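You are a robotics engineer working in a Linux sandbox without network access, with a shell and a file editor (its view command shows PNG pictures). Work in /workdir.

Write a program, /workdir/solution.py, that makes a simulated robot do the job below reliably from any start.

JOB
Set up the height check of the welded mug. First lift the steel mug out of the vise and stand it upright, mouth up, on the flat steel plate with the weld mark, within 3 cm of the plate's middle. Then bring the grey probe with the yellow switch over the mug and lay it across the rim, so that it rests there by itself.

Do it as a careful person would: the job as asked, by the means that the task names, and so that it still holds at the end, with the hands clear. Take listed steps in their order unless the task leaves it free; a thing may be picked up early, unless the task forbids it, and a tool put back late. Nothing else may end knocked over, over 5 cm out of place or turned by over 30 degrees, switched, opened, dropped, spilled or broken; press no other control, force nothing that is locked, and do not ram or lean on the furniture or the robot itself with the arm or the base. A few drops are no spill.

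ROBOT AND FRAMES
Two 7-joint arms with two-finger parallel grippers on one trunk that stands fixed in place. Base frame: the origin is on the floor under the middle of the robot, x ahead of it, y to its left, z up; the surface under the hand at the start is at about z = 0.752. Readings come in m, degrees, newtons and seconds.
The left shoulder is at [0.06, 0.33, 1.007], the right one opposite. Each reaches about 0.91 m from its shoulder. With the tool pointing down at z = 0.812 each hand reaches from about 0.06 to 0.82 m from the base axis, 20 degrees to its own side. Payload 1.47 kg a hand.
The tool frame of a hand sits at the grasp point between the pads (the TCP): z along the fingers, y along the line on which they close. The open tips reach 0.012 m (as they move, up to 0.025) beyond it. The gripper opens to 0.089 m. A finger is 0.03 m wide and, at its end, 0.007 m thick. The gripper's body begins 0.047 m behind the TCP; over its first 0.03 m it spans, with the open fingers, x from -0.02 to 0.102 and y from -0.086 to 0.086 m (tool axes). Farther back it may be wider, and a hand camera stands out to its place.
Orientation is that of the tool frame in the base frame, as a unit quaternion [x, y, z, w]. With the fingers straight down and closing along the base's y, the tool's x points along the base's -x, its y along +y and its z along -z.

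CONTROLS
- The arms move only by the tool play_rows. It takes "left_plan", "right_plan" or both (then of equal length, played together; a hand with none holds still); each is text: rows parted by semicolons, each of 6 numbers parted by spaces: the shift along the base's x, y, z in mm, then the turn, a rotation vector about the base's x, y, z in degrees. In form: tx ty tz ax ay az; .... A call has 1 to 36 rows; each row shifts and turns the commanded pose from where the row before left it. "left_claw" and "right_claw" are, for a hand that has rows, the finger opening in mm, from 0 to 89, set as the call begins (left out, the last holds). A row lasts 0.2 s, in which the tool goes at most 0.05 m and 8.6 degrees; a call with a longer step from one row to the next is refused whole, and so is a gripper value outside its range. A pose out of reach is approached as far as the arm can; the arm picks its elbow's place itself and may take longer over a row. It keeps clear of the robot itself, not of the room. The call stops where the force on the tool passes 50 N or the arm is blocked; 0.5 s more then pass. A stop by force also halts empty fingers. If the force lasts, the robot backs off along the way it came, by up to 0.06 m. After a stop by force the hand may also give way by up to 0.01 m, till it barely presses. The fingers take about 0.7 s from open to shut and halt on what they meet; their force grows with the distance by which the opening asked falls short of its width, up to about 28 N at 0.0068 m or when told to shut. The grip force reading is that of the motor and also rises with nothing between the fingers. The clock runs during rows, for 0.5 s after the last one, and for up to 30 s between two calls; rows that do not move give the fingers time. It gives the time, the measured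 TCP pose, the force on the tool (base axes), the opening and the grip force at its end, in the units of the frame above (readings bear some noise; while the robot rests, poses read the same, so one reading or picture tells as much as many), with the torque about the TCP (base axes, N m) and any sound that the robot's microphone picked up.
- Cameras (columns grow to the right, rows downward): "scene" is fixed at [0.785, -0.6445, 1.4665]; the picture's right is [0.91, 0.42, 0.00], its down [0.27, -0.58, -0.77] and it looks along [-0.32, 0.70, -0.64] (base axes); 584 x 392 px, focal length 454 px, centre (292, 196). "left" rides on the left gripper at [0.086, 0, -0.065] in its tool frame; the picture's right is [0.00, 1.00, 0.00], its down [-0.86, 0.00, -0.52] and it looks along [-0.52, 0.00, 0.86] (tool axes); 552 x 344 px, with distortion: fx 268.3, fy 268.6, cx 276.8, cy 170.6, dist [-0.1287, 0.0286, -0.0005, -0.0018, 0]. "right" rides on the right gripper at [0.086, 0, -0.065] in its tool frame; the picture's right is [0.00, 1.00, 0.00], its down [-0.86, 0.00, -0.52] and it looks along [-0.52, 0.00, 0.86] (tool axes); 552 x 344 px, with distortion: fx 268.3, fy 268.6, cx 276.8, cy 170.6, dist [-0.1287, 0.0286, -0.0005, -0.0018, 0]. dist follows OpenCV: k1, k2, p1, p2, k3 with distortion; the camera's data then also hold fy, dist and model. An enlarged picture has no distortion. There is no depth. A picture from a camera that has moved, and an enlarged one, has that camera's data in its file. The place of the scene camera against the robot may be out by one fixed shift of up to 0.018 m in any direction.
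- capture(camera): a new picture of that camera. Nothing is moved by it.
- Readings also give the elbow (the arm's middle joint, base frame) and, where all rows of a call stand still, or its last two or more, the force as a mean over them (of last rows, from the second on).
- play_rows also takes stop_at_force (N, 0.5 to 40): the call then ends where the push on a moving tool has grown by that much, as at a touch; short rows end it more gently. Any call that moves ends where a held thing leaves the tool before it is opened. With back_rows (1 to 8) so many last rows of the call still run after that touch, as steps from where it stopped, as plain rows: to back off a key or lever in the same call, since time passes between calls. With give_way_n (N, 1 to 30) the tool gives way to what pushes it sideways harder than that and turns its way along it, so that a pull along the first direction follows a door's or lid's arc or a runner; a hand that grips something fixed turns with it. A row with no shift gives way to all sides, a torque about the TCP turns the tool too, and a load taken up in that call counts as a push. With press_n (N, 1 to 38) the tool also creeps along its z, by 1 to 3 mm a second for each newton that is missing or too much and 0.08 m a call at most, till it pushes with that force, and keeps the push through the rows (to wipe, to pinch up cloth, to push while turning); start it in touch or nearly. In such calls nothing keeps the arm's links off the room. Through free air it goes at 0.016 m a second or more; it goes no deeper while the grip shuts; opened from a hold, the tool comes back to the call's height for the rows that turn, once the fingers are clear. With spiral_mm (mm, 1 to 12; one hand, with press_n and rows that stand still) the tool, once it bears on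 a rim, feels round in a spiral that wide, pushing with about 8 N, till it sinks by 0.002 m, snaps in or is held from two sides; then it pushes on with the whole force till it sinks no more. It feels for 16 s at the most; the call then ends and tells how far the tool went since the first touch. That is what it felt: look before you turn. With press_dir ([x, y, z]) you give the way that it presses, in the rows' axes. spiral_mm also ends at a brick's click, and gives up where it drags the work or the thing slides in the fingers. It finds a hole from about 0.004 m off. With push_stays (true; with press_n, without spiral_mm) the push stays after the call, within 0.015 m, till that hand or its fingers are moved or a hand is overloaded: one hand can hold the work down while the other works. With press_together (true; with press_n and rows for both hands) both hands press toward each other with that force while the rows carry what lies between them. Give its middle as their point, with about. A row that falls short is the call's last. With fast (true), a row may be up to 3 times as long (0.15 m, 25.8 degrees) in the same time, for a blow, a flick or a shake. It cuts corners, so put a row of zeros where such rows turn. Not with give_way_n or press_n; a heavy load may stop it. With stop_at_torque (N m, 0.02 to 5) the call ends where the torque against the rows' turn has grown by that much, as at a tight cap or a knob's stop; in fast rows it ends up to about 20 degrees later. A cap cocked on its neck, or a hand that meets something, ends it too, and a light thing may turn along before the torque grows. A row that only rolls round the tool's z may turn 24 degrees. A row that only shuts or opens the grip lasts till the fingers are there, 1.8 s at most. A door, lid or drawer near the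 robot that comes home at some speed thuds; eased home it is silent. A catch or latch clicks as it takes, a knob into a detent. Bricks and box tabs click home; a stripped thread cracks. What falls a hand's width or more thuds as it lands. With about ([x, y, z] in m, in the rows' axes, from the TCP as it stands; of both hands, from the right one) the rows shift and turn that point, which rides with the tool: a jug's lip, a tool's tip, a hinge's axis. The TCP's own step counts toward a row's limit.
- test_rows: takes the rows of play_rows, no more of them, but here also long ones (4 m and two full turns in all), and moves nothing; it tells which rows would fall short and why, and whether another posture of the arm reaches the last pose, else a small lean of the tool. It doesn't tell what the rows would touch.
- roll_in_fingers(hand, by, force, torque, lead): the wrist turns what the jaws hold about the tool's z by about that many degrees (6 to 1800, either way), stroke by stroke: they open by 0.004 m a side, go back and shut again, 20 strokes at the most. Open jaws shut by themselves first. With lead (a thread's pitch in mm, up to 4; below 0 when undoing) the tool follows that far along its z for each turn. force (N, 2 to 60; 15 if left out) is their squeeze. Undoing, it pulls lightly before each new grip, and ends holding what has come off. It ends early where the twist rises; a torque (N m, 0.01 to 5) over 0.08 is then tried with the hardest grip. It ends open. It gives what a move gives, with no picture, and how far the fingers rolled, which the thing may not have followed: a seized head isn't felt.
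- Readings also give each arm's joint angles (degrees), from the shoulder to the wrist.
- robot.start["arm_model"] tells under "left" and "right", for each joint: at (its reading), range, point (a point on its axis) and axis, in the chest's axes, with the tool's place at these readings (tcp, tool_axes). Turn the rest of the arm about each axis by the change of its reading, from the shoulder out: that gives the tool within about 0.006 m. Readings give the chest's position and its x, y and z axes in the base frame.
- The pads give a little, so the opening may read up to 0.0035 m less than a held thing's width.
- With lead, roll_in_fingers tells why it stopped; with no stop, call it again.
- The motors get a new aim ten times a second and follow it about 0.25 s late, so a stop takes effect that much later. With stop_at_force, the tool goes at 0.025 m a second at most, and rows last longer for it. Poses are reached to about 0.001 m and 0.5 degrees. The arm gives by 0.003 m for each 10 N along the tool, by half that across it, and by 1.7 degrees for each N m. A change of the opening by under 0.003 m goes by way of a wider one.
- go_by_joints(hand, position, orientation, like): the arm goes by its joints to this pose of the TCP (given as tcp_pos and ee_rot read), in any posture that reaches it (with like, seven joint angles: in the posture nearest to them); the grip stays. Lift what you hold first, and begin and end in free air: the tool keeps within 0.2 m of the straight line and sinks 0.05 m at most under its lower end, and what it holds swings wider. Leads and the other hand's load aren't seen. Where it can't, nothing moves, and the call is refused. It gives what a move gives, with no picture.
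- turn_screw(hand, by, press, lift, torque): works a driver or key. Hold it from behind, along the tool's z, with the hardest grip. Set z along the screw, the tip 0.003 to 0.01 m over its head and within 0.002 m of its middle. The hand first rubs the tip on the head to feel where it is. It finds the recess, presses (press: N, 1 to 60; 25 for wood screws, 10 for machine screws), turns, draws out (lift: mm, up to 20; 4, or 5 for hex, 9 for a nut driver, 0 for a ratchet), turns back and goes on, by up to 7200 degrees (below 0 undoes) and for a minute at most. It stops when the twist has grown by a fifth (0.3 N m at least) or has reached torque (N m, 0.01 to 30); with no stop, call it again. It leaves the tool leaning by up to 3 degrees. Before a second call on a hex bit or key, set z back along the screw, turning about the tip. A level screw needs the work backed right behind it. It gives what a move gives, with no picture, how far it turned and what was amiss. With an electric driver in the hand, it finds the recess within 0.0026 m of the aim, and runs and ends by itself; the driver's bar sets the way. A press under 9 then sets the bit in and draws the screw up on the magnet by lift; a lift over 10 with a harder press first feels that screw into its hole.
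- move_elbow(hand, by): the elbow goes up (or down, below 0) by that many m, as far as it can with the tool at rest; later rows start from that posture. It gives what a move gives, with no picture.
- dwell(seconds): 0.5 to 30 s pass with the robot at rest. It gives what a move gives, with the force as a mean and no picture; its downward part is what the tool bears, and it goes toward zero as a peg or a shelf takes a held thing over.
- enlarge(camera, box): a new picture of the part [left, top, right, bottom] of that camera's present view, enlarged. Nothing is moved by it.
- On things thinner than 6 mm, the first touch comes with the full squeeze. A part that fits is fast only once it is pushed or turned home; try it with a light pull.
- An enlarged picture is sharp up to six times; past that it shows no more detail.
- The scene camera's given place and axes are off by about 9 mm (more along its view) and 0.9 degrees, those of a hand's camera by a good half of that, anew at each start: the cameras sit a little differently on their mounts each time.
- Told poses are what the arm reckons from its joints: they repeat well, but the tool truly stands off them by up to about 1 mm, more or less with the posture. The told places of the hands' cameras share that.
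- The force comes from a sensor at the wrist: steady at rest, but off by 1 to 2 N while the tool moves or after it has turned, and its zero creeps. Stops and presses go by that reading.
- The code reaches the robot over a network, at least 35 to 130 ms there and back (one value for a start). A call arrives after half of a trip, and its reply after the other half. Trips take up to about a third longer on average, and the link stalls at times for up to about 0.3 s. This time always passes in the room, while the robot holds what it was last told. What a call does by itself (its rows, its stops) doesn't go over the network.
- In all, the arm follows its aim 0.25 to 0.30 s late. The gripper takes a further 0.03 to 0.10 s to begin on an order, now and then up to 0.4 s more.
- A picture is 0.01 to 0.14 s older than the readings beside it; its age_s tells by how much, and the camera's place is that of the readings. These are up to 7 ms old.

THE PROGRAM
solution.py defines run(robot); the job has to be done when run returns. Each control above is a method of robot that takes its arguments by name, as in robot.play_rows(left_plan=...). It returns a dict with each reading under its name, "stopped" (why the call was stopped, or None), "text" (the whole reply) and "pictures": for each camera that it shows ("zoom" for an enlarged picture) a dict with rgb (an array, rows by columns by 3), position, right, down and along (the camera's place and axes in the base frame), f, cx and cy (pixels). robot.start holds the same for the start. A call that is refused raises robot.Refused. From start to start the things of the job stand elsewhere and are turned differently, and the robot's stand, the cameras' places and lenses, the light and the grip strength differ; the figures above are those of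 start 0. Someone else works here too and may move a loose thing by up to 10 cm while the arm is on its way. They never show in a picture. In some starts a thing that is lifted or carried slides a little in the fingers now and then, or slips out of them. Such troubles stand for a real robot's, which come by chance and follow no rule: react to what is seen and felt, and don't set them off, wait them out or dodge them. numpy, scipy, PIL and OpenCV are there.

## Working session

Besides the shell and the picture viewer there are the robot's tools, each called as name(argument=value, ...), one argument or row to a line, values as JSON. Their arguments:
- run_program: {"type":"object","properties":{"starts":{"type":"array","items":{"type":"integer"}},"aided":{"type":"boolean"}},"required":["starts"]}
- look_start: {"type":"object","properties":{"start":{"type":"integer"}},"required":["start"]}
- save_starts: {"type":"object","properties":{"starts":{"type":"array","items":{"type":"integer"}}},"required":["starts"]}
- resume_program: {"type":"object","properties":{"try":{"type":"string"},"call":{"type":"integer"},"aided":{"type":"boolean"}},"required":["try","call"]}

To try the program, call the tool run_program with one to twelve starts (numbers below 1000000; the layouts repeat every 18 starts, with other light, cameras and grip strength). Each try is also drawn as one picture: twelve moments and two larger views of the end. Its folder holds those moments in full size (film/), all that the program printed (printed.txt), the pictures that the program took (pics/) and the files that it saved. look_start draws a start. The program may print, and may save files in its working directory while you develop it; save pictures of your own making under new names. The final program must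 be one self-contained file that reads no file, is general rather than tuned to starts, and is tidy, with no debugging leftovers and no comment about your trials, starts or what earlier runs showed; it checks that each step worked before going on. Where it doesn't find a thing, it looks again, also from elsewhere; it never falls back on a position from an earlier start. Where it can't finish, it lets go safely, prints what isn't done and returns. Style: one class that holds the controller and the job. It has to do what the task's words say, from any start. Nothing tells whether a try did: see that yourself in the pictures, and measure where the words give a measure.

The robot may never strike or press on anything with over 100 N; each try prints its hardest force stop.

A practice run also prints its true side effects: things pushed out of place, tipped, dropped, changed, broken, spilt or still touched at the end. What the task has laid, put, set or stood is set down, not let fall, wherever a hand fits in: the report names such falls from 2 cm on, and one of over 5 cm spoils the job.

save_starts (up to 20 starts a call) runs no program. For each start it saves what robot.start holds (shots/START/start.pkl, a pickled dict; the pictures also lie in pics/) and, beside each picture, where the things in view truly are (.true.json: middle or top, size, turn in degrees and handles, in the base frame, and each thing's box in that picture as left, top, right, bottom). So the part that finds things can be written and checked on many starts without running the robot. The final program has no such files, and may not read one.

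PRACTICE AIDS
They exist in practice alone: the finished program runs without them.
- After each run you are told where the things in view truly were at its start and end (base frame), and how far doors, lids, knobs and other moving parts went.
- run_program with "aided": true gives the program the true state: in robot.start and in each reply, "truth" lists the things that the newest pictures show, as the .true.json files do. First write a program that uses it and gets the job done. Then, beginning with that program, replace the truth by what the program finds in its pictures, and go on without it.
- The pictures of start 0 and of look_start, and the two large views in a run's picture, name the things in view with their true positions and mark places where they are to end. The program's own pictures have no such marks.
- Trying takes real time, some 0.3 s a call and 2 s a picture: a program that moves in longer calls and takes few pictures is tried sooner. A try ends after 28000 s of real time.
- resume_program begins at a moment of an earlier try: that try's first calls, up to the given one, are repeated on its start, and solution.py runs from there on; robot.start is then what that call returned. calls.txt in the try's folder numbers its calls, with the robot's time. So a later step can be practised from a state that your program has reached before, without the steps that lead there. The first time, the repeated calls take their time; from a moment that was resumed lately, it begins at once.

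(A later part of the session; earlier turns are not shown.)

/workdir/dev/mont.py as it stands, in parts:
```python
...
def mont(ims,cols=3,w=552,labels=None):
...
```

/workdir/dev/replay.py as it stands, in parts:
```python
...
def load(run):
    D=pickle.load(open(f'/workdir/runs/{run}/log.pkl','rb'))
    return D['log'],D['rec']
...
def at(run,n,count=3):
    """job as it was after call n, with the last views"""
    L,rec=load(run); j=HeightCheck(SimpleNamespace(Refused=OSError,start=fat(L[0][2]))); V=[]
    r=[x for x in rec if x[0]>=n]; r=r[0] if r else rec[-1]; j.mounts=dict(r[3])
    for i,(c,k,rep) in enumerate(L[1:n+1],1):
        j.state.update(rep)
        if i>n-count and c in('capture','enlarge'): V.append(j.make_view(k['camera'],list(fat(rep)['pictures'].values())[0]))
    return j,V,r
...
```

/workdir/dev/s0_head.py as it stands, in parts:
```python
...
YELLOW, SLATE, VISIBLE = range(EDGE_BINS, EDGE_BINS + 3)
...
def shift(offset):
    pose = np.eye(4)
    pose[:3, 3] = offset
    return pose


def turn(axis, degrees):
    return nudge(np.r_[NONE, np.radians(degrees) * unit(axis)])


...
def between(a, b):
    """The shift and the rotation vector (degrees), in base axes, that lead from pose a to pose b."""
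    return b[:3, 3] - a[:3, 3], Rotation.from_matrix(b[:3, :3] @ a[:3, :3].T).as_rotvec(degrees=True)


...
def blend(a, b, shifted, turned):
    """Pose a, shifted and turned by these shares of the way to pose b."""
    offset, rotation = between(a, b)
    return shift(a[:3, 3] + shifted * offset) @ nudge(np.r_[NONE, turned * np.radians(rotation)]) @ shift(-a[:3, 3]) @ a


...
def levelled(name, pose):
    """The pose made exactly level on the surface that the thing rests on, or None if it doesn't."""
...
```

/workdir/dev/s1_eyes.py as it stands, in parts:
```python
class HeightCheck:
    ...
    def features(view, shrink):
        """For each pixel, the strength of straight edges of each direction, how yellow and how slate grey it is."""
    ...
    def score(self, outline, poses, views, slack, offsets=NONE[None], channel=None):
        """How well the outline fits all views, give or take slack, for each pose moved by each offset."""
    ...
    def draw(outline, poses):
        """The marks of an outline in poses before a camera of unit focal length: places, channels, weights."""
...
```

```bash
cd /workdir && for s in 0 16; do echo == $s; grep -E "FIT|->|PLAN|LETGO" runs/017_start$s/long.txt | head -90 | grep -E "pendant|probe|PLAN|LETGO" | cut -c1-200 | head -34; done
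```

```text
== 0
[0 0s/0] LETGO
[7 12s/47] FIT seek probe 5 100/0.24@0 43/0.13@388 43/0.10@22 41/0.11@17 38/0.12@391 err [2, -1, -2] tilt 1 0
[10 12s/66] FIT probe 3 114/0.30@0 91/0.30@0 37/0.14@15 33/0.11@21 25/0.14@10 err [2, -2, -2] tilt 4 0
[10 12s/66]    -> probe [1, -2, 0]
[13 12s/95] FIT seek pendant 5 71/0.14@0 45/0.10@131 44/0.08@2 err [816.0, 308.0, 753.0] tilt 0 None
[16 12s/101] FIT pendant 3 89/0.20@0 72/0.20@0 34/0.10@0 err [817.0, 306.0, 751.0] tilt 0 None
[16 12s/101]    -> pendant [817.0, 306.0, 752.0]
[19 12s/105] FIT pendant 3 63/0.14@0 50/0.14@0 35/0.10@33 err [737.0, 410.0, 751.0] tilt 0 None
[19 12s/105]    -> pendant None
[19 12s/105] PLAN mug ('right', 'z', [0.84, -0.01, -0.54], 'x', [0.54, -0.0, 0.84], [26.0, 24.0, -2.0, 112.0, -118.0, 22.0, 134.0], 'turn 92', 'at', [0.0, 0.0, 62.0])
[61 78s/193] PLAN probe ('left', 'z', [0.41, -0.0, -0.91], 'x', [0.91, -0.0, 0.41], [32.0, 39.0, -11.0, 89.0, -6.0, 31.0, 30.0], 'turn 45', 'at', [8.0, -0.0, 17.0])
[68 89s/209] FIT probe 3 127/0.33@0 101/0.33@0 33/0.12@16 32/0.15@68 29/0.15@7 err [1, 0, -3] tilt 6 0
[68 89s/209]    -> probe [1, 0, -3]
[68 89s/209] PLAN probe None
[68 89s/209] PLAN probe None
[68 89s/209] LETGO
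[81 100s/241] FIT probe 3 122/0.32@0 97/0.32@0 35/0.14@15 32/0.11@18 30/0.12@14 err [1, -2, -2] tilt 4 0
[81 100s/241]    -> probe [1, -2, 0]
[87 100s/253] FIT pendant 3 89/0.20@0 72/0.20@0 51/0.15@127 err [816.0, 307.0, 751.0] tilt 0 0
[87 100s/253]    -> pendant [816.0, 305.0, 752.0]
[87 100s/254] PLAN probe ('left', 'z', [0.41, 0.0, -0.91], 'x', [0.91, 0.0, 0.41], [32.0, 39.0, -11.0, 89.0, -6.0, 31.0, 30.0], 'turn 45', 'at', [8.0, -0.0, 17.0])
[93 111s/269] FIT probe 3 125/0.32@0 100/0.32@0 44/0.18@10 35/0.12@17 30/0.15@71 err [1, -1, -2] tilt 6 0
[93 111s/269]    -> probe [1, -1, -2]
[93 111s/269] PLAN probe None
[93 111s/269] PLAN probe None
[93 111s/269] LETGO
[106 120s/301] FIT probe 3 122/0.32@0 97/0.32@0 40/0.20@7 37/0.13@15 34/0.12@17 err [2, -2, -1] tilt 4 0
[106 120s/301]    -> probe [1, -2, 0]
[112 120s/311] FIT pendant 3 91/0.20@0 73/0.20@0 51/0.15@127 err [816.0, 307.0, 751.0] tilt 0 0
[112 120s/311]    -> pendant [815.0, 307.0, 752.0]
[112 120s/312] PLAN probe ('left', 'z', [0.41, -0.01, -0.91], 'x', [0.91, -0.01, 0.41], [32.0, 39.0, -11.0, 89.0, -6.0, 30.0, 29.0], 'turn 59', 'at', [8.0, -0.0, 17.0])
[118 132s/326] FIT probe 3 127/0.33@0 101/0.32@0 34/0.12@16 33/0.17@9 32/0.11@26 err [1, -1, -2] tilt 6 0
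[118 132s/326]    -> probe [1, -1, -2]
[118 132s/326] PLAN probe None
== 16
[0 0s/1] LETGO
[7 12s/67] FIT seek probe 5 110/0.29@0 50/0.16@15 36/0.14@20 30/0.08@21 26/0.06@30 err [0, -2, -1] tilt 1 0
[10 12s/79] FIT probe 3 128/0.34@0 103/0.34@0 50/0.22@12 37/0.17@17 28/0.14@9 err [1, -2, -1] tilt 3 0
[10 12s/79]    -> probe [0, -2, 0]
[13 12s/91] FIT seek pendant 5 62/0.16@0 39/0.10@8 35/0.10@90 err [819.0, 353.0, 753.0] tilt 0 None
[15 12s/96] FIT pendant 2 61/0.21@0 48/0.21@0 29/0.13@0 err [817.0, 357.0, 752.0] tilt 0 None
[15 12s/96]    -> pendant [816.0, 357.0, 752.0]
[17 12s/99] FIT pendant 2 48/0.21@0 25/0.09@94 21/0.09@95 err [817.0, 357.0, 751.0] tilt 0 None
[17 12s/99]    -> pendant [816.0, 357.0, 752.0]
[17 12s/99] PLAN mug ('right', 'z', [0.84, 0.01, -0.54], 'x', [0.54, 0.01, 0.84], [34.0, 27.0, -6.0, 109.0, -111.0, 22.0, 130.0], 'turn 116', 'at', [0.0, 0.0, 62.0])
[58 80s/195] PLAN probe ('left', 'z', [0.41, -0.0, -0.91], 'x', [0.91, -0.0, 0.41], [29.0, 35.0, -12.0, 96.0, -4.0, 27.0, 24.0], 'turn 30', 'at', [8.0, -0.0, 17.0])
[65 90s/213] FIT probe 3 122/0.31@0 95/0.31@0 43/0.17@15 35/0.19@74 30/0.14@13 err [1, 0, -3] tilt 3 0
[65 90s/213]    -> probe [-1, 0, 0]
[70 94s/224] FIT probe 3 111/0.31@0 89/0.32@0 42/0.17@16 25/0.16@77 25/0.17@74 err [-1, 1, -2] tilt 6 0
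[70 94s/224]    -> probe [-1, 1, -2]
[70 94s/224] LETGO
[83 104s/253] FIT probe 3 127/0.33@0 102/0.34@0 47/0.20@12 36/0.16@17 34/0.13@16 err [-1, 0, -1] tilt 4 0
[83 104s/253]    -> probe [-1, 0, 0]
[88 104s/264] FIT pendant 2 57/0.20@0 47/0.20@1 22/0.10@96 err [819.0, 358.0, 749.0] tilt 0 0
[88 104s/264]    -> pendant [814.0, 358.0, 752.0]
[88 104s/265] PLAN probe ('left', 'z', [0.41, 0.0, -0.91], 'x', [0.91, 0.0, 0.41], [29.0, 35.0, -12.0, 96.0, -4.0, 27.0, 24.0], 'turn 30', 'at', [8.0, 0.0, 17.0])
[94 115s/280] FIT probe 3 120/0.32@0 96/0.32@0 43/0.16@17 27/0.17@76 26/0.14@8 err [0, 0, -3] tilt 6 0
[94 115s/280]    -> probe [0, 0, -3]
[94 115s/280] PLAN probe None
[94 115s/280] PLAN probe None
[94 115s/280] LETGO
[107 124s/305] FIT probe 3 130/0.34@0 104/0.34@0 48/0.20@12 38/0.17@18 31/0.13@15 err [-1, 0, -1] tilt 3 0
[107 124s/306]    -> probe [-1, 0, 0]
[112 124s/314] FIT pendant 2 63/0.22@0 50/0.22@0 21/0.10@94 err [815.0, 358.0, 751.0] tilt 0 0
[112 124s/314]    -> pendant [813.0, 358.0, 752.0]
[112 124s/314] PLAN probe ('left', 'z', [0.41, -0.0, -0.91], 'x', [0.91, -0.0, 0.41], [29.0, 35.0, -12.0, 96.0, -4.0, 27.0, 24.0], 'turn 30', 'at', [8.0, 0.0, 17.0])
[118 136s/327] FIT probe 3 119/0.32@0 95/0.32@0 38/0.15@14 26/0.16@76 25/0.14@80 err [0, 0, -3] tilt 5 0
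[118 136s/327]    -> probe [0, 0, -3]
[118 136s/327] PLAN probe None
```

```bash
cd /workdir && awk -F'[][ ]' '$2>=76 && $2<=160' runs/017_start7/long.txt | grep -v -e "->" | cut -c1-230 | head -70
```

```text
[76 104s/241] play left {'left_claw': 0} [0.6454, 0.1707, 0.7832] F [0.4, -0.3, 0.0] gap 0.04 q [14, 32, 2, 111, -13, 22, 27] 
[77 107s/246] play left {} [0.6442, 0.1722, 0.8957] F [0.1, 0.7, 0.2] gap 0.0 q [12, 20, 4, 108, -10, 37, 23] stopped in row 12 (left hand): the held thing left the tool; the comma
[77 107s/246] LETGO
[78 108s/247] play left {'left_claw': np.float64(56.0)} [0.644, 0.1713, 0.8948] F [0.0, 0.3, -0.3] gap 0.0559 q [12, 20, 4, 108, -10, 37, 23] 
[79 110s/250] play left {} [0.6214, 0.1712, 0.9716] F [0.0, 0.1, -0.3] gap 0.0559 q [12, 11, 5, 108, -8, 46, 22] 
[80 111s/251] play left {} [0.6217, 0.1714, 1.0312] F [0.0, 0.3, 0.1] gap 0.0559 q [12, 9, 6, 100, -7, 56, 20] 
[81 114s/255] go_b left {} [0.3684, 0.2787, 1.1743] F [-1.4, -0.9, 0.8] gap 0.0559 q [-3, -44, -2, 127, 21, 81, 124] 
[82 116s/258] go_b right {} [0.3681, -0.2789, 1.1741] F [-1.6, -3.3, -2.4] gap 0.0888 q [-3, -44, -3, 127, 21, 81, 124] 
[88 116s/270] FIT plate 3 36/0.20@0 29/0.20@0 7/0.05@28 err [1, 1, -1] tilt 0 0
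[91 116s/279] FIT probe 3 20/0.09@0 19/0.08@0 17/0.08@12 6/0.05@1 6/0.04@78 err [1, 0, -1] tilt 169 171
[91 116s/286] FIT seek probe 3 16/0.22@0 16/0.14@141 15/0.14@151 15/0.18@8 15/0.13@128 err [98, -623, -7] tilt 91 171
[92 116s/299] FIT probe 1 26/0.31@0 22/0.28@15 22/0.27@7 17/0.24@60 16/0.22@78 err [103, -622, -6] tilt 91 171
[95 116s/304] FIT mug 3 62/0.31@0 49/0.31@0 11/0.08@138 9/0.07@37 8/0.06@37 err [1, -1, -2] tilt 0 0
[98 116s/309] FIT pendant 3 84/0.20@0 65/0.19@1 40/0.16@131 err [715.0, 408.0, 752.0] tilt 0 0
[98 116s/309] PLAN probe ('right', 'z', [0.41, -0.03, -0.91], 'x', [0.91, -0.07, 0.41], [-14.0, 37.0, -1.0, 88.0, 9.0, 31.0, -17.0], 'turn 62', 'at', [8.0, 30.0, -0.0])
[99 133s/312] go_b left {} [0.3552, 0.2674, 1.2013] F [-1.3, -0.6, 1.1] gap 0.0559 q [-7, -47, -6, 129, 35, 84, 109] 
[100 136s/317] go_b right {} [0.7511, -0.5056, 1.0318] F [0.8, -1.2, -0.7] gap 0.0888 q [-14, 30, -2, 73, 7, 53, -14] 
[101 138s/319] play right {} [0.75, -0.5055, 0.8767] F [0.6, -1.4, -0.6] gap 0.0888 q [-15, 37, 0, 88, 9, 31, -18] 
[103 138s/325] FIT probe 2 16/0.17@0 16/0.15@3 12/0.14@42 11/0.10@85 10/0.09@70 err [23, -499, 50] tilt 91 171
[105 138s/333] FIT probe 2 21/0.18@0 21/0.30@129 17/0.21@111 14/0.18@115 13/0.19@91 err [27, -500, 50] tilt 94 171
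[105 138s/334] PLAN probe ('right', 'z', [0.28, -0.04, -0.96], 'x', [-0.9, 0.34, -0.28], [-0.0, 21.0, -6.0, 100.0, 2.0, 42.0, -166.0], 'turn 76', 'at', [8.0, -30.0, 0.0])
[106 147s/340] play right {} [0.7494, -0.5052, 1.0328] F [0.8, -1.4, -1.4] gap 0.0888 q [-14, 30, -2, 74, 7, 52, -14] 
[107 151s/344] go_b right {} [0.6868, -0.3891, 1.0319] F [-1.0, -4.3, -4.8] gap 0.0888 q [-3, 17, -3, 90, 0, 57, -165] 
[108 152s/346] play right {} [0.6869, -0.3899, 0.9325] F [-1.0, -4.6, -5.1] gap 0.0888 q [-1, 21, -4, 101, 2, 42, -166] 
[110 152s/352] FIT probe 2 11/0.10@0 11/0.08@51 11/0.10@6 9/0.08@58 9/0.07@292 err [110, -631, -9] tilt 92 171
[113 152s/363] FIT seek probe 3 9/0.06@0 9/0.07@71 8/0.05@98 8/0.05@46 7/0.05@4 err [-29, -663, -2] tilt 98 171
[115 152s/369] FIT probe 2 7/0.05@0 3/0.02@132 2/0.03@74 2/0.02@81 2/0.01@3 err [-32, -733, -4] tilt 91 171
[117 152s/375] FIT probe 2 7/0.05@0 4/0.10@112 4/0.05@75 4/0.03@9 3/0.03@9 err [-31, -734, -6] tilt 94 171
[119 152s/380] FIT probe 2 10/0.08@0 10/0.07@42 9/0.09@8 9/0.07@40 8/0.08@6 err [109, -622, -5] tilt 92 171
[119 152s/380] LETGO
[120 166s/383] go_b left {} [0.3685, 0.2785, 1.1739] F [-1.3, -0.9, 0.5] gap 0.0559 q [-3, -44, -3, 127, 21, 81, 124] 
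[121 168s/385] play right {} [0.6873, -0.3899, 1.0316] F [-0.7, -4.5, -5.3] gap 0.0888 q [-2, 17, -4, 90, 1, 57, -166] 
[122 174s/392] go_b right {} [0.3687, -0.2791, 1.1745] F [-1.3, -3.5, -2.6] gap 0.0888 q [-4, -44, -2, 127, 21, 82, 124] 
[128 174s/401] FIT plate 3 38/0.21@0 30/0.21@0 3/0.02@29 err [1, 1, -1] tilt 0 0
[128 174s/408] FIT seek probe 3 21/0.14@0 20/0.15@37 19/0.13@108 19/0.13@108 16/0.11@22 err [-461, -525, 2] tilt 171 171
[130 174s/418] FIT probe 2 29/0.16@0 24/0.18@39 23/0.16@38 23/0.16@12 22/0.15@32 err [-462, -523, 1] tilt 170 171
[132 174s/423] FIT probe 2 23/0.16@0 20/0.16@43 20/0.13@19 19/0.13@57 18/0.13@95 err [-446, -493, 18] tilt 82 171
[133 174s/427] FIT probe 1 13/0.16@0 12/0.15@13 7/0.09@24 7/0.09@22 7/0.10@15 err [8, -616, -2] tilt 95 171
[136 174s/431] FIT mug 3 60/0.30@0 50/0.31@0 10/0.07@143 8/0.06@37 8/0.06@37 err [1, 2, -1] tilt 1 0
[139 174s/436] FIT pendant 3 86/0.21@0 65/0.19@1 40/0.16@131 err [714.0, 409.0, 752.0] tilt 0 0
[139 174s/436] PLAN probe ('left', 'z', [-0.15, -0.53, -0.83], 'x', [-0.0, -0.84, 0.54], [64.0, 40.0, 13.0, 90.0, 25.0, 24.0, -42.0], 'turn 11', 'at', [8.0, 0.0, -17.0])
[140 192s/439] go_b right {} [0.3114, -0.5551, 1.1705] F [-1.0, -2.2, -1.5] gap 0.0888 q [-57, -9, 2, 94, 18, 115, 45] 
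[141 196s/444] go_b left {} [0.2311, -0.3719, 1.0317] F [-0.7, -0.1, 0.8] gap 0.0559 q [66, 30, 8, 78, 20, 46, -31] 
[142 198s/446] play left {} [0.2313, -0.3725, 0.8606] F [-0.9, -0.9, 1.5] gap 0.0559 q [63, 41, 14, 90, 24, 24, -41] 
[145 198s/455] FIT probe 3 13/0.17@0 11/0.13@1 11/0.13@8 10/0.07@27 9/0.12@114 err [-398, -424, 78] tilt 177 171
[148 198s/467] FIT seek probe 3 9/0.12@0 8/0.10@25 7/0.10@29 7/0.09@32 7/0.10@74 err [-459, -286, 4] tilt 169 171
[150 198s/474] FIT probe 2 3/0.04@0 3/0.10@102 3/0.04@5 2/0.09@74 1/0.03@89 err [-462, -293, 0] tilt 168 171
[152 198s/478] FIT probe 2 2/0.03@0 -0/-0.00@84 -1/-0.01@118 -2/-0.01@11 -7/0.03@32 err [-460, -295, 3] tilt 170 171
[155 198s/485] FIT probe 3 11/0.15@0 10/0.10@17 9/0.11@6 9/0.11@0 7/0.11@130 err [-393, -405, 83] tilt 90 171
[155 198s/485] LETGO
[156 214s/488] play left {} [0.2392, -0.3446, 0.9012] F [-1.0, -0.6, 1.0] gap 0.0559 q [62, 32, 13, 95, 27, 27, -43] 
[157 214s/490] play left {} [0.239, -0.3448, 0.9223] F [-0.9, -0.5, 1.1] gap 0.0559 q [62, 31, 12, 94, 26, 30, -41] 
[157 214s/490] LETGO
[158 215s/491] play left {} [0.2391, -0.3452, 0.9227] F [-0.9, -0.7, 1.2] gap 0.0559 q [62, 31, 12, 94, 26, 30, -42] 
[158 215s/491] LETGO
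[159 216s/491] play left {} [0.2391, -0.3452, 0.9228] F [-0.8, -0.6, 1.1] gap 0.0559 q [62, 31, 12, 94, 26, 30, -42] 
[159 216s/491] LETGO
[160 217s/492] play left {} [0.239, -0.3452, 0.9228] F [-0.8, -0.5, 1.3] gap 0.0559 q [62, 31, 12, 94, 26, 30, -42] 
[160 217s/492] LETGO
```

```bash
cd /workdir/dev && cat mont.py && cat > v1.py <<'E'
# v1.py run n count name : views with best fits and slate channel
from replay import *
run,n,count=sys.argv[1],int(sys.argv[2]),int(sys.argv[3]); name=sys.argv[4]
L,rec=load(run); j,V,_=at(run,n,count)
r=[x for x in rec if x[0]==n and x[1]==name][0]; F=r[2]
nm=name.split()[-1]
ims=[]
for v in V:
    ims.append(cv2.resize(v.rgb[:,:,::-1],(552,344)))
for v in V:
    im=draw(j,v,[(nm,F[0][0],(0,255,0))]); f=j.features(v,1)[SLATE]
    im[...,2]=np.maximum(im[...,2],(f*2.0).astype(np.uint8)); ims.append(cv2.resize(im,(552,344)))
k=len(V); cv2.imwrite('/tmp/m.png',np.vstack([np.hstack(ims[:k]),np.hstack(ims[k:])]))
E
python v1.py 017_start7 91 3 probe
```

```text
import sys,pickle,cv2,numpy as np
def mont(ims,cols=3,w=552,labels=None):
    out=[]
    for i,im in enumerate(ims):
        h=int(im.shape[0]*w/im.shape[1]); im=cv2.resize(im,(w,h),interpolation=cv2.INTER_AREA if w<im.shape[1] else cv2.INTER_CUBIC)
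        cv2.putText(im,str(labels[i] if labels else i),(4,18),0,0.55,(0,255,255),2); out.append(im)
    H=max(i.shape[0] for i in out)
    out=[np.pad(i,((0,H-i.shape[0]),(0,0),(0,0))) for i in out]
    while len(out)%cols: out.append(out[0]*0)
    return np.vstack([np.hstack(out[i:i+cols]) for i in range(0,len(out),cols)])
if __name__=='__main__':
    L=pickle.load(open(sys.argv[1],'rb'))
    idx=[int(a) for a in sys.argv[2:]] or range(len(L))
    cv2.imwrite('/workdir/pics/m.png',mont([L[i]['pic']['rgb'][:,:,::-1].copy() for i in idx],labels=list(idx)))
```

View /tmp/m.png

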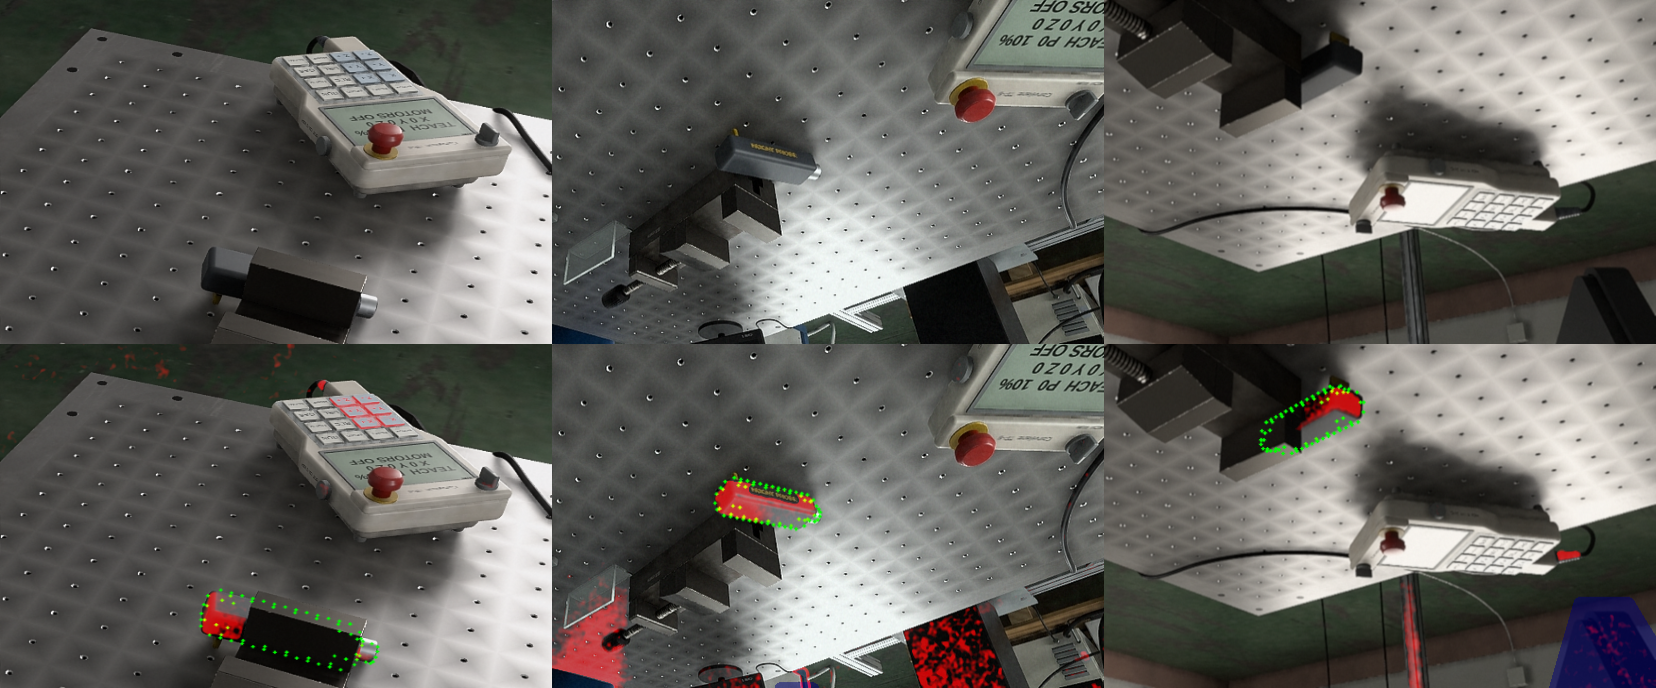

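```bash
cd /workdir/dev && cat > t13.py <<'E'
from replay import *
ims=[]
for run,n in (('017_start0',68),('017_start16',94)):
    L,rec=load(run); j,V,_=at(run,n,3)
    r=[x for x in rec if x[0]==n and x[1]=='probe'][0]; F=r[2]; T=r[4]['probe']
    G=shift(T['centre'])@turn(Z,T['yaw'])@shift(-0.008*X)
    print(between(G,F[0][0]))
    for v in V:
        print(v.camera,[ (round(float(j.score('probe',p[None],[v],0.0012)[0,0]),1)) for p in (F[0][0],G,levelled('probe',blend(F[0][0],G,0,0.5)))])
        ims.append(draw(j,v,[('probe',F[0][0],(0,255,0))],(G[:3,3],0.05),3))
cv2.imwrite('/tmp/m.png',mont(ims))
E
python t13.py
```

```text
(array([ 0.001, -0.   , -0.003]), array([ 6.352, -1.067, -0.098]))
scene [30.8, 18.8, 21.8]
left [39.0, 24.9, 25.8]
right [33.9, 23.7, 25.0]
(array([ 0.   , -0.   , -0.003]), array([ 5.851, -0.249,  0.852]))
scene [33.0, 27.2, 26.6]
left [34.0, 33.0, 34.0]
right [29.9, 15.0, 15.7]
```

View /tmp/m.png

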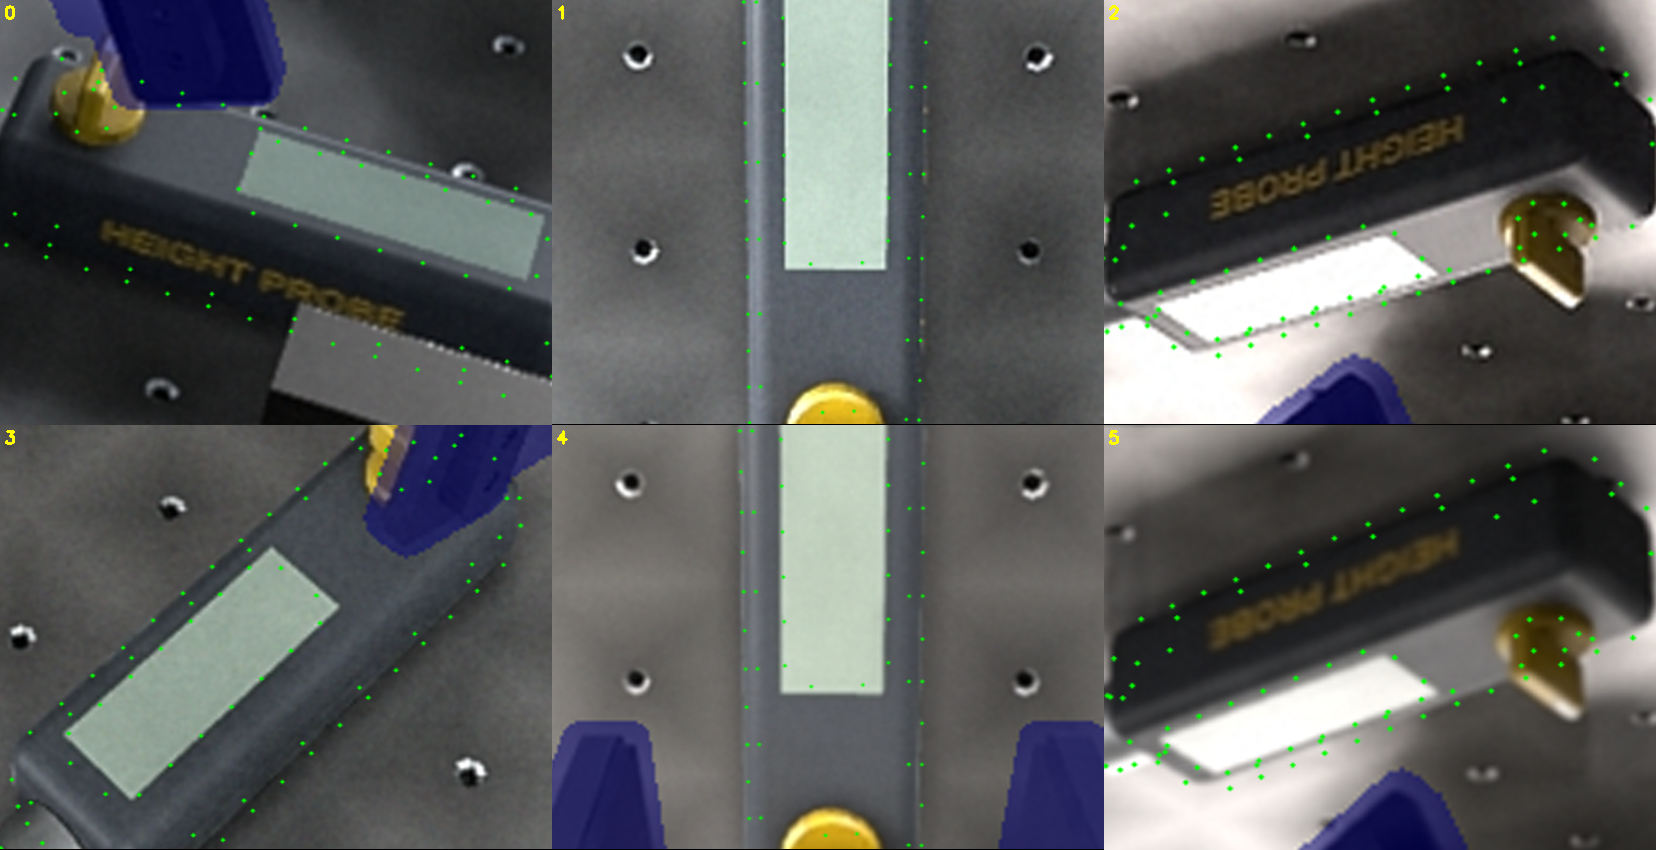

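```bash
cd /workdir/dev && python - <<'E'
from replay import *
L,rec=load('017_start7')
for n in (157,158): print(L[n][0],L[n][2]['text'][:900],'\n')
print(L[157][2]['right_tcp_pos'],L[157][2]['right_elbow'],L[157][2]['left_elbow'])
E
awk -F'[][ ]' '$2>=50 && $2<=100' ../runs/017_start2/long.txt | cut -c1-200 | head -30
```

```text
play_rows clock: 214.3
left_tcp_pos: [0.239, -0.3448, 0.9223]
left_ee_rot: [-0.662, 0.69, -0.145, -0.252]
left_force: [-0.9, -0.5, 1.1]
left_ft_torque: [0.16, -0.1, 0.06]
left_finger_gap: 0.0559
left_grasp_force: 0.0
left_joint angles: [61.8, 30.7, 12.2, 94.4, 26.1, 29.8, -41.4]
left_elbow: [0.142, 0.1539, 1.2329]
left hand out of reach, approached as far as the arm can: row 1 (row 1: the arm would meet the other arm; short by 0.005 m and 0.0 degrees)
right_tcp_pos: [0.3115, -0.5547, 1.1706]
right_ee_rot: [-0.651, 0.726, 0.149, 0.166]
right_force: [-1.1, -2.2, -1.5]
right_ft_torque: [0.41, -0.18, -0.05]
right_finger_gap: 0.0888
right_grasp_force: 0.1
right_joint angles: [-57.1, -9.4, 1.5, 93.6, 18.3, 114.8, 45.3]
right_elbow: [0.0629, -0.3331, 1.305]
left joints allow a turn about the tool's z of: [50.0, -230.0]
chest position: [0.0, -0.0002, 1.007]
chest axes: [[1.0, 0.0, 0.0], [0.0, 1.0, -0.0001 

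play_rows clock: 215.2
left_tcp_pos: [0.2391, -0.3452, 0.9227]
left_ee_rot: [-0.662, 0.69, -0.145, -0.252]
left_force: [-0.9, -0.7, 1.2]
left_ft_torque: [0.18, -0.12, 0.07]
left_finger_gap: 0.0559
left_grasp_force: 0.0
left_joint angles: [61.8, 30.7, 12.2, 94.3, 26.1, 29.8, -41.5]
left_elbow: [0.142, 0.1539, 1.2329]
left hand out of reach, approached as far as the arm can: row 1 (row 1: the arm would meet the other arm; short by 0.027 m and 0.0 degrees)
right_tcp_pos: [0.3116, -0.5547, 1.1706]
right_ee_rot: [-0.651, 0.726, 0.149, 0.166]
right_force: [-1.0, -2.3, -1.7]
right_ft_torque: [0.43, -0.16, -0.04]
right_finger_gap: 0.0888
right_grasp_force: 0.1
right_joint angles: [-57.1, -9.4, 1.5, 93.6, 18.3, 114.8, 45.3]
right_elbow: [0.0629, -0.3331, 1.305]
left joints allow a turn about the tool's z of: [50.0, -230.0]
chest position: [0.0, -0.0002, 1.007]
chest axes: [[1.0, 0.0, 0.0], [0.0, 1.0, 0.0], 

[0.3115, -0.5547, 1.1706] [0.0629, -0.3331, 1.305] [0.142, 0.1539, 1.2329]
[50 74s/176] play right {'stop_at_force': 3} [0.517, 0.0065, 0.86] F [-0.2, 0.0, -2.3] gap 0.069 q [16, 16, 24, 131, 43, 2, 122] stopped in row 4 (right hand): the force on the tool changed by as muc
[53 74s/182] FIT held mug 3 22/0.21@0 22/0.21@0 err [1, 3, 0] tilt 1 1
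[53 74s/182] FIT plate 3 34/0.20@0 27/0.20@0 5/0.04@27 err [1, 2, 0] tilt 0 0
[53 74s/182]    -> plate [1, 2, 0]
[54 76s/184] play right {'right_claw': 89.0} [0.5166, 0.0064, 0.8603] F [-0.4, -0.3, -0.2] gap 0.0889 q [16, 16, 25, 131, 43, 2, 122] 
[55 77s/186] play right {} [0.4877, -0.0285, 0.9259] F [-0.2, -0.1, -0.2] gap 0.0889 q [14, -1, 23, 138, 42, 13, 125] 
[58 77s/191] FIT mug 3 64/0.32@0 51/0.31@0 6/0.04@58 5/0.04@113 4/0.04@46 err [1, 2, -1] tilt 1 0
[58 77s/191]    -> mug [1, 1, 0]
[58 77s/191] FIT plate 3 36/0.20@0 29/0.20@0 7/0.04@28 err [1, 2, 0] tilt 0 0
[58 77s/191]    -> plate [1, 2, 0]
[58 77s/192] PLAN probe ('left', 'z', [0.41, 0.0, -0.91], 'x', [0.91, 0.0, 0.41], [32.0, 38.0, -11.0, 90.0, -6.0, 30.0, 30.0], 'turn 0', 'at', [8.0, 0.0, 17.0])
[59 80s/194] play right {} [0.4876, -0.0286, 1.0317] F [-0.6, -0.4, -0.2] gap 0.0889 q [10, -12, 22, 131, 30, 31, 138] 
[60 82s/197] go_b right {} [0.3693, -0.2767, 1.1907] F [-0.5, -0.3, -0.4] gap 0.0889 q [-6, -47, -4, 129, 28, 79, 120] 
[61 85s/201] go_b left {} [0.7129, 0.0733, 1.0326] F [-0.5, -0.3, -0.3] gap 0.0889 q [31, 29, -10, 75, -6, 54, 26] 
[62 88s/205] play left {} [0.713, 0.0711, 0.8569] F [-0.2, 0.0, -0.3] gap 0.0889 q [31, 38, -10, 90, -7, 30, 30] 
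[65 88s/211] FIT probe 3 120/0.35@0 97/0.35@0 40/0.18@9 36/0.18@12 35/0.24@1 err [0, 2, -1] tilt 5 0
[65 88s/211]    -> probe [0, 2, -1]
[66 91s/214] play left {'left_claw': np.float64(56.0)} [0.713, 0.0712, 0.857] F [-0.2, 0.1, -0.3] gap 0.0562 q [31, 38, -10, 90, -7, 30, 30] 
[67 92s/216] play left {} [0.7442, 0.0639, 0.8373] F [-0.4, 0.0, -0.3] gap 0.0562 q [33, 48, -13, 78, -10, 34, 33] 
[70 92s/222] FIT probe 3 127/0.37@0 103/0.37@0 56/0.24@13 40/0.19@12 35/0.17@73 err [0, 2, -1] tilt 4 0
[70 92s/222]    -> probe [0, 1, 0]
[71 95s/224] play left {'left_claw': np.float64(56.0)} [0.7442, 0.064, 0.8375] F [-0.3, 0.0, -0.4] gap 0.0562 q [33, 48, -13, 78, -10, 34, 33] 
[72 96s/226] play left {} [0.7216, 0.0693, 0.8386] F [-0.3, 0.0, -0.3] gap 0.0562 q [31, 42, -10, 88, -7, 29, 31] 
[73 99s/229] play left {'stop_at_force': 5} [0.746, 0.07, 0.7843] F [0.0, -0.1, 0.2] gap 0.0562 q [29, 52, -9, 80, -6, 27, 30] 
[74 100s/233] play left {'left_claw': 0} [0.7458, 0.07, 0.7841] F [-0.5, 0.0, 0.1] gap 0.0402 q [29, 52, -9, 80, -6, 27, 30] 
[75 104s/240] play left {} [0.746, 0.0691, 0.9303] F [0.1, -0.2, -1.5] gap 0.0402 q [28, 40, -8, 75, -6, 43, 28] 
[78 104s/246] FIT held probe 3 61/0.34@0 61/0.34@0 err [1, 2, 0] tilt 1 0
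[79 108s/253] play left {} [0.5175, 0.0033, 0.9304] F [0.0, 0.1, -1.6] gap 0.0402 q [49, 9, -10, 119, -24, 36, 57] 
[82 108s/259] FIT held probe 3 55/0.29@0 54/0.29@0 err [-1, 1, -1] tilt 1 1
[82 108s/259] FIT mug 3 30/0.18@0 24/0.18@0 7/0.05@34 7/0.05@27 6/0.04@27 err [1, 1, 0] tilt 0 0
```

```bash
cd /workdir/dev && awk -F'[][ ]' '$2>=83 && $2<=143' ../runs/017_start2/long.txt | cut -c1-180 | head -40; python v1.py 017_start2 87 3 mug
```

```text
[83 111s/262] play left {} [0.519, 0.0027, 0.9296] F [-0.1, 0.0, -1.6] gap 0.0402 q [48, 9, -10, 119, -22, 35, 55] 
[84 113s/267] play left {'stop_at_force': 3} [0.5194, 0.0029, 0.9068] F [-0.2, -0.3, 0.2] gap 0.0402 q [48, 11, -10, 120, -22, 32, 56] stopped in row 2 (left hand): the force on th
[87 113s/273] FIT held probe 3 57/0.30@0 55/0.29@0 err [0, 1, 0] tilt 1 1
[87 113s/273] FIT mug 3 20/0.13@0 16/0.13@0 7/0.06@36 6/0.05@33 4/0.03@6 err [1, 1, 0] tilt 1 0
[87 113s/273]    -> mug [1, 1, 0]
[88 115s/276] play left {'left_claw': np.float64(56.0)} [0.5187, 0.0032, 0.9065] F [0.2, 0.1, 0.0] gap 0.0566 q [48, 11, -10, 120, -23, 32, 56] 
[89 116s/277] play left {} [0.4878, 0.0036, 0.9798] F [-0.1, -0.2, -0.3] gap 0.0566 q [50, 1, -8, 120, -21, 43, 55] 
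[92 116s/283] FIT probe 3 136/0.34@0 9/0.03@170 6/0.03@183 2/0.01@155 1/0.01@151 err [0, 2, -1] tilt 5 0
[92 116s/283]    -> probe [0, 2, -1]
[92 116s/285] FIT mug 3 19/0.10@0 14/0.13@1 13/0.09@0 12/0.11@6 9/0.07@35 err [2, 3, -6] tilt 4 0
[92 116s/285]    -> mug None
[95 116s/293] FIT seek mug 3 16/0.10@0 14/0.18@353 11/0.09@25 10/0.09@307 9/0.08@259 err [32, 23, -9] tilt 6 0
[98 116s/299] FIT mug 3 16/0.08@0 12/0.08@0 10/0.10@5 10/0.07@5 9/0.08@10 err [32, 21, -6] tilt 4 0
[98 116s/299]    -> mug None
[99 116s/301] FIT mug 1 11/0.20@0 10/0.17@89 9/0.21@15 5/0.21@20 3/0.07@91 err [-65, 351, -6] tilt 102 0
[99 116s/301]    -> mug None
[101 116s/304] FIT mug 2 9/0.10@0 9/0.08@135 7/0.05@36 7/0.08@85 7/0.07@71 err [279, -133, 1] tilt 80 0
[101 116s/304]    -> mug None
[101 116s/304] LETGO
[102 125s/306] play left {} [0.4874, 0.0044, 1.0322] F [0.3, -0.1, 0.1] gap 0.0566 q [49, -2, -7, 114, -19, 51, 52] 
[103 128s/308] go_b left {} [0.3673, 0.278, 1.1728] F [-0.1, 0.3, 0.0] gap 0.0566 q [-3, -44, -2, 128, 21, 81, 124] 
[109 128s/317] FIT plate 3 44/0.22@0 35/0.22@0 12/0.07@28 err [1, 1, 0] tilt 0 0
[109 128s/317]    -> plate [1, 1, 0]
[112 128s/322] FIT probe 3 136/0.34@0 9/0.04@161 6/0.03@172 4/0.04@162 3/0.02@158 err [1, 1, 0] tilt 4 0
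[112 128s/322]    -> probe [1, 1, 0]
[112 128s/324] FIT seek mug 3 18/0.11@0 17/0.23@742 17/0.19@734 16/0.18@722 15/0.21@654 err [30, 17, 2] tilt 0 0
[115 128s/329] FIT mug 3 24/0.11@0 19/0.12@0 7/0.05@34 3/0.03@30 3/0.02@34 err [30, 18, 0] tilt 0 0
[115 128s/329]    -> mug None
[117 128s/332] FIT mug 2 14/0.14@0 11/0.14@2 10/0.13@63 8/0.11@78 8/0.11@106 err [187, -706, -15] tilt 92 0
[117 128s/332]    -> mug None
[119 128s/336] FIT mug 2 15/0.16@0 15/0.14@72 14/0.14@110 10/0.12@165 9/0.10@92 err [159, -681, 5] tilt 150 0
[119 128s/336]    -> mug None
[121 128s/339] FIT pendant 2 68/0.22@0 55/0.22@0 30/0.13@132 err [816.0, 309.0, 751.0] tilt 0 0
[121 128s/339]    -> pendant [815.0, 309.0, 752.0]
[122 137s/342] go_b left {} [0.385, 0.5984, 1.1606] F [0.1, 0.4, 0.3] gap 0.0566 q [-43, -12, -7, 100, 19, 90, 95] 
[123 140s/344] go_b right {} [0.3866, -0.5992, 1.1615] F [-0.4, -0.3, -0.3] gap 0.0889 q [-43, -12, -7, 100, 19, 90, 95] 
[129 140s/353] FIT plate 3 38/0.20@0 31/0.20@0 5/0.03@38 err [2, 2, -1] tilt 0 0
[129 140s/353]    -> plate [2, 3, 0]
[132 140s/358] FIT probe 3 118/0.29@0 3/0.01@177 0/0.00@170 -4/-0.02@144 -8/-0.04@176 err [0, 1, -1] tilt 3 0
[132 140s/359]    -> probe [1, 2, 0]
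```

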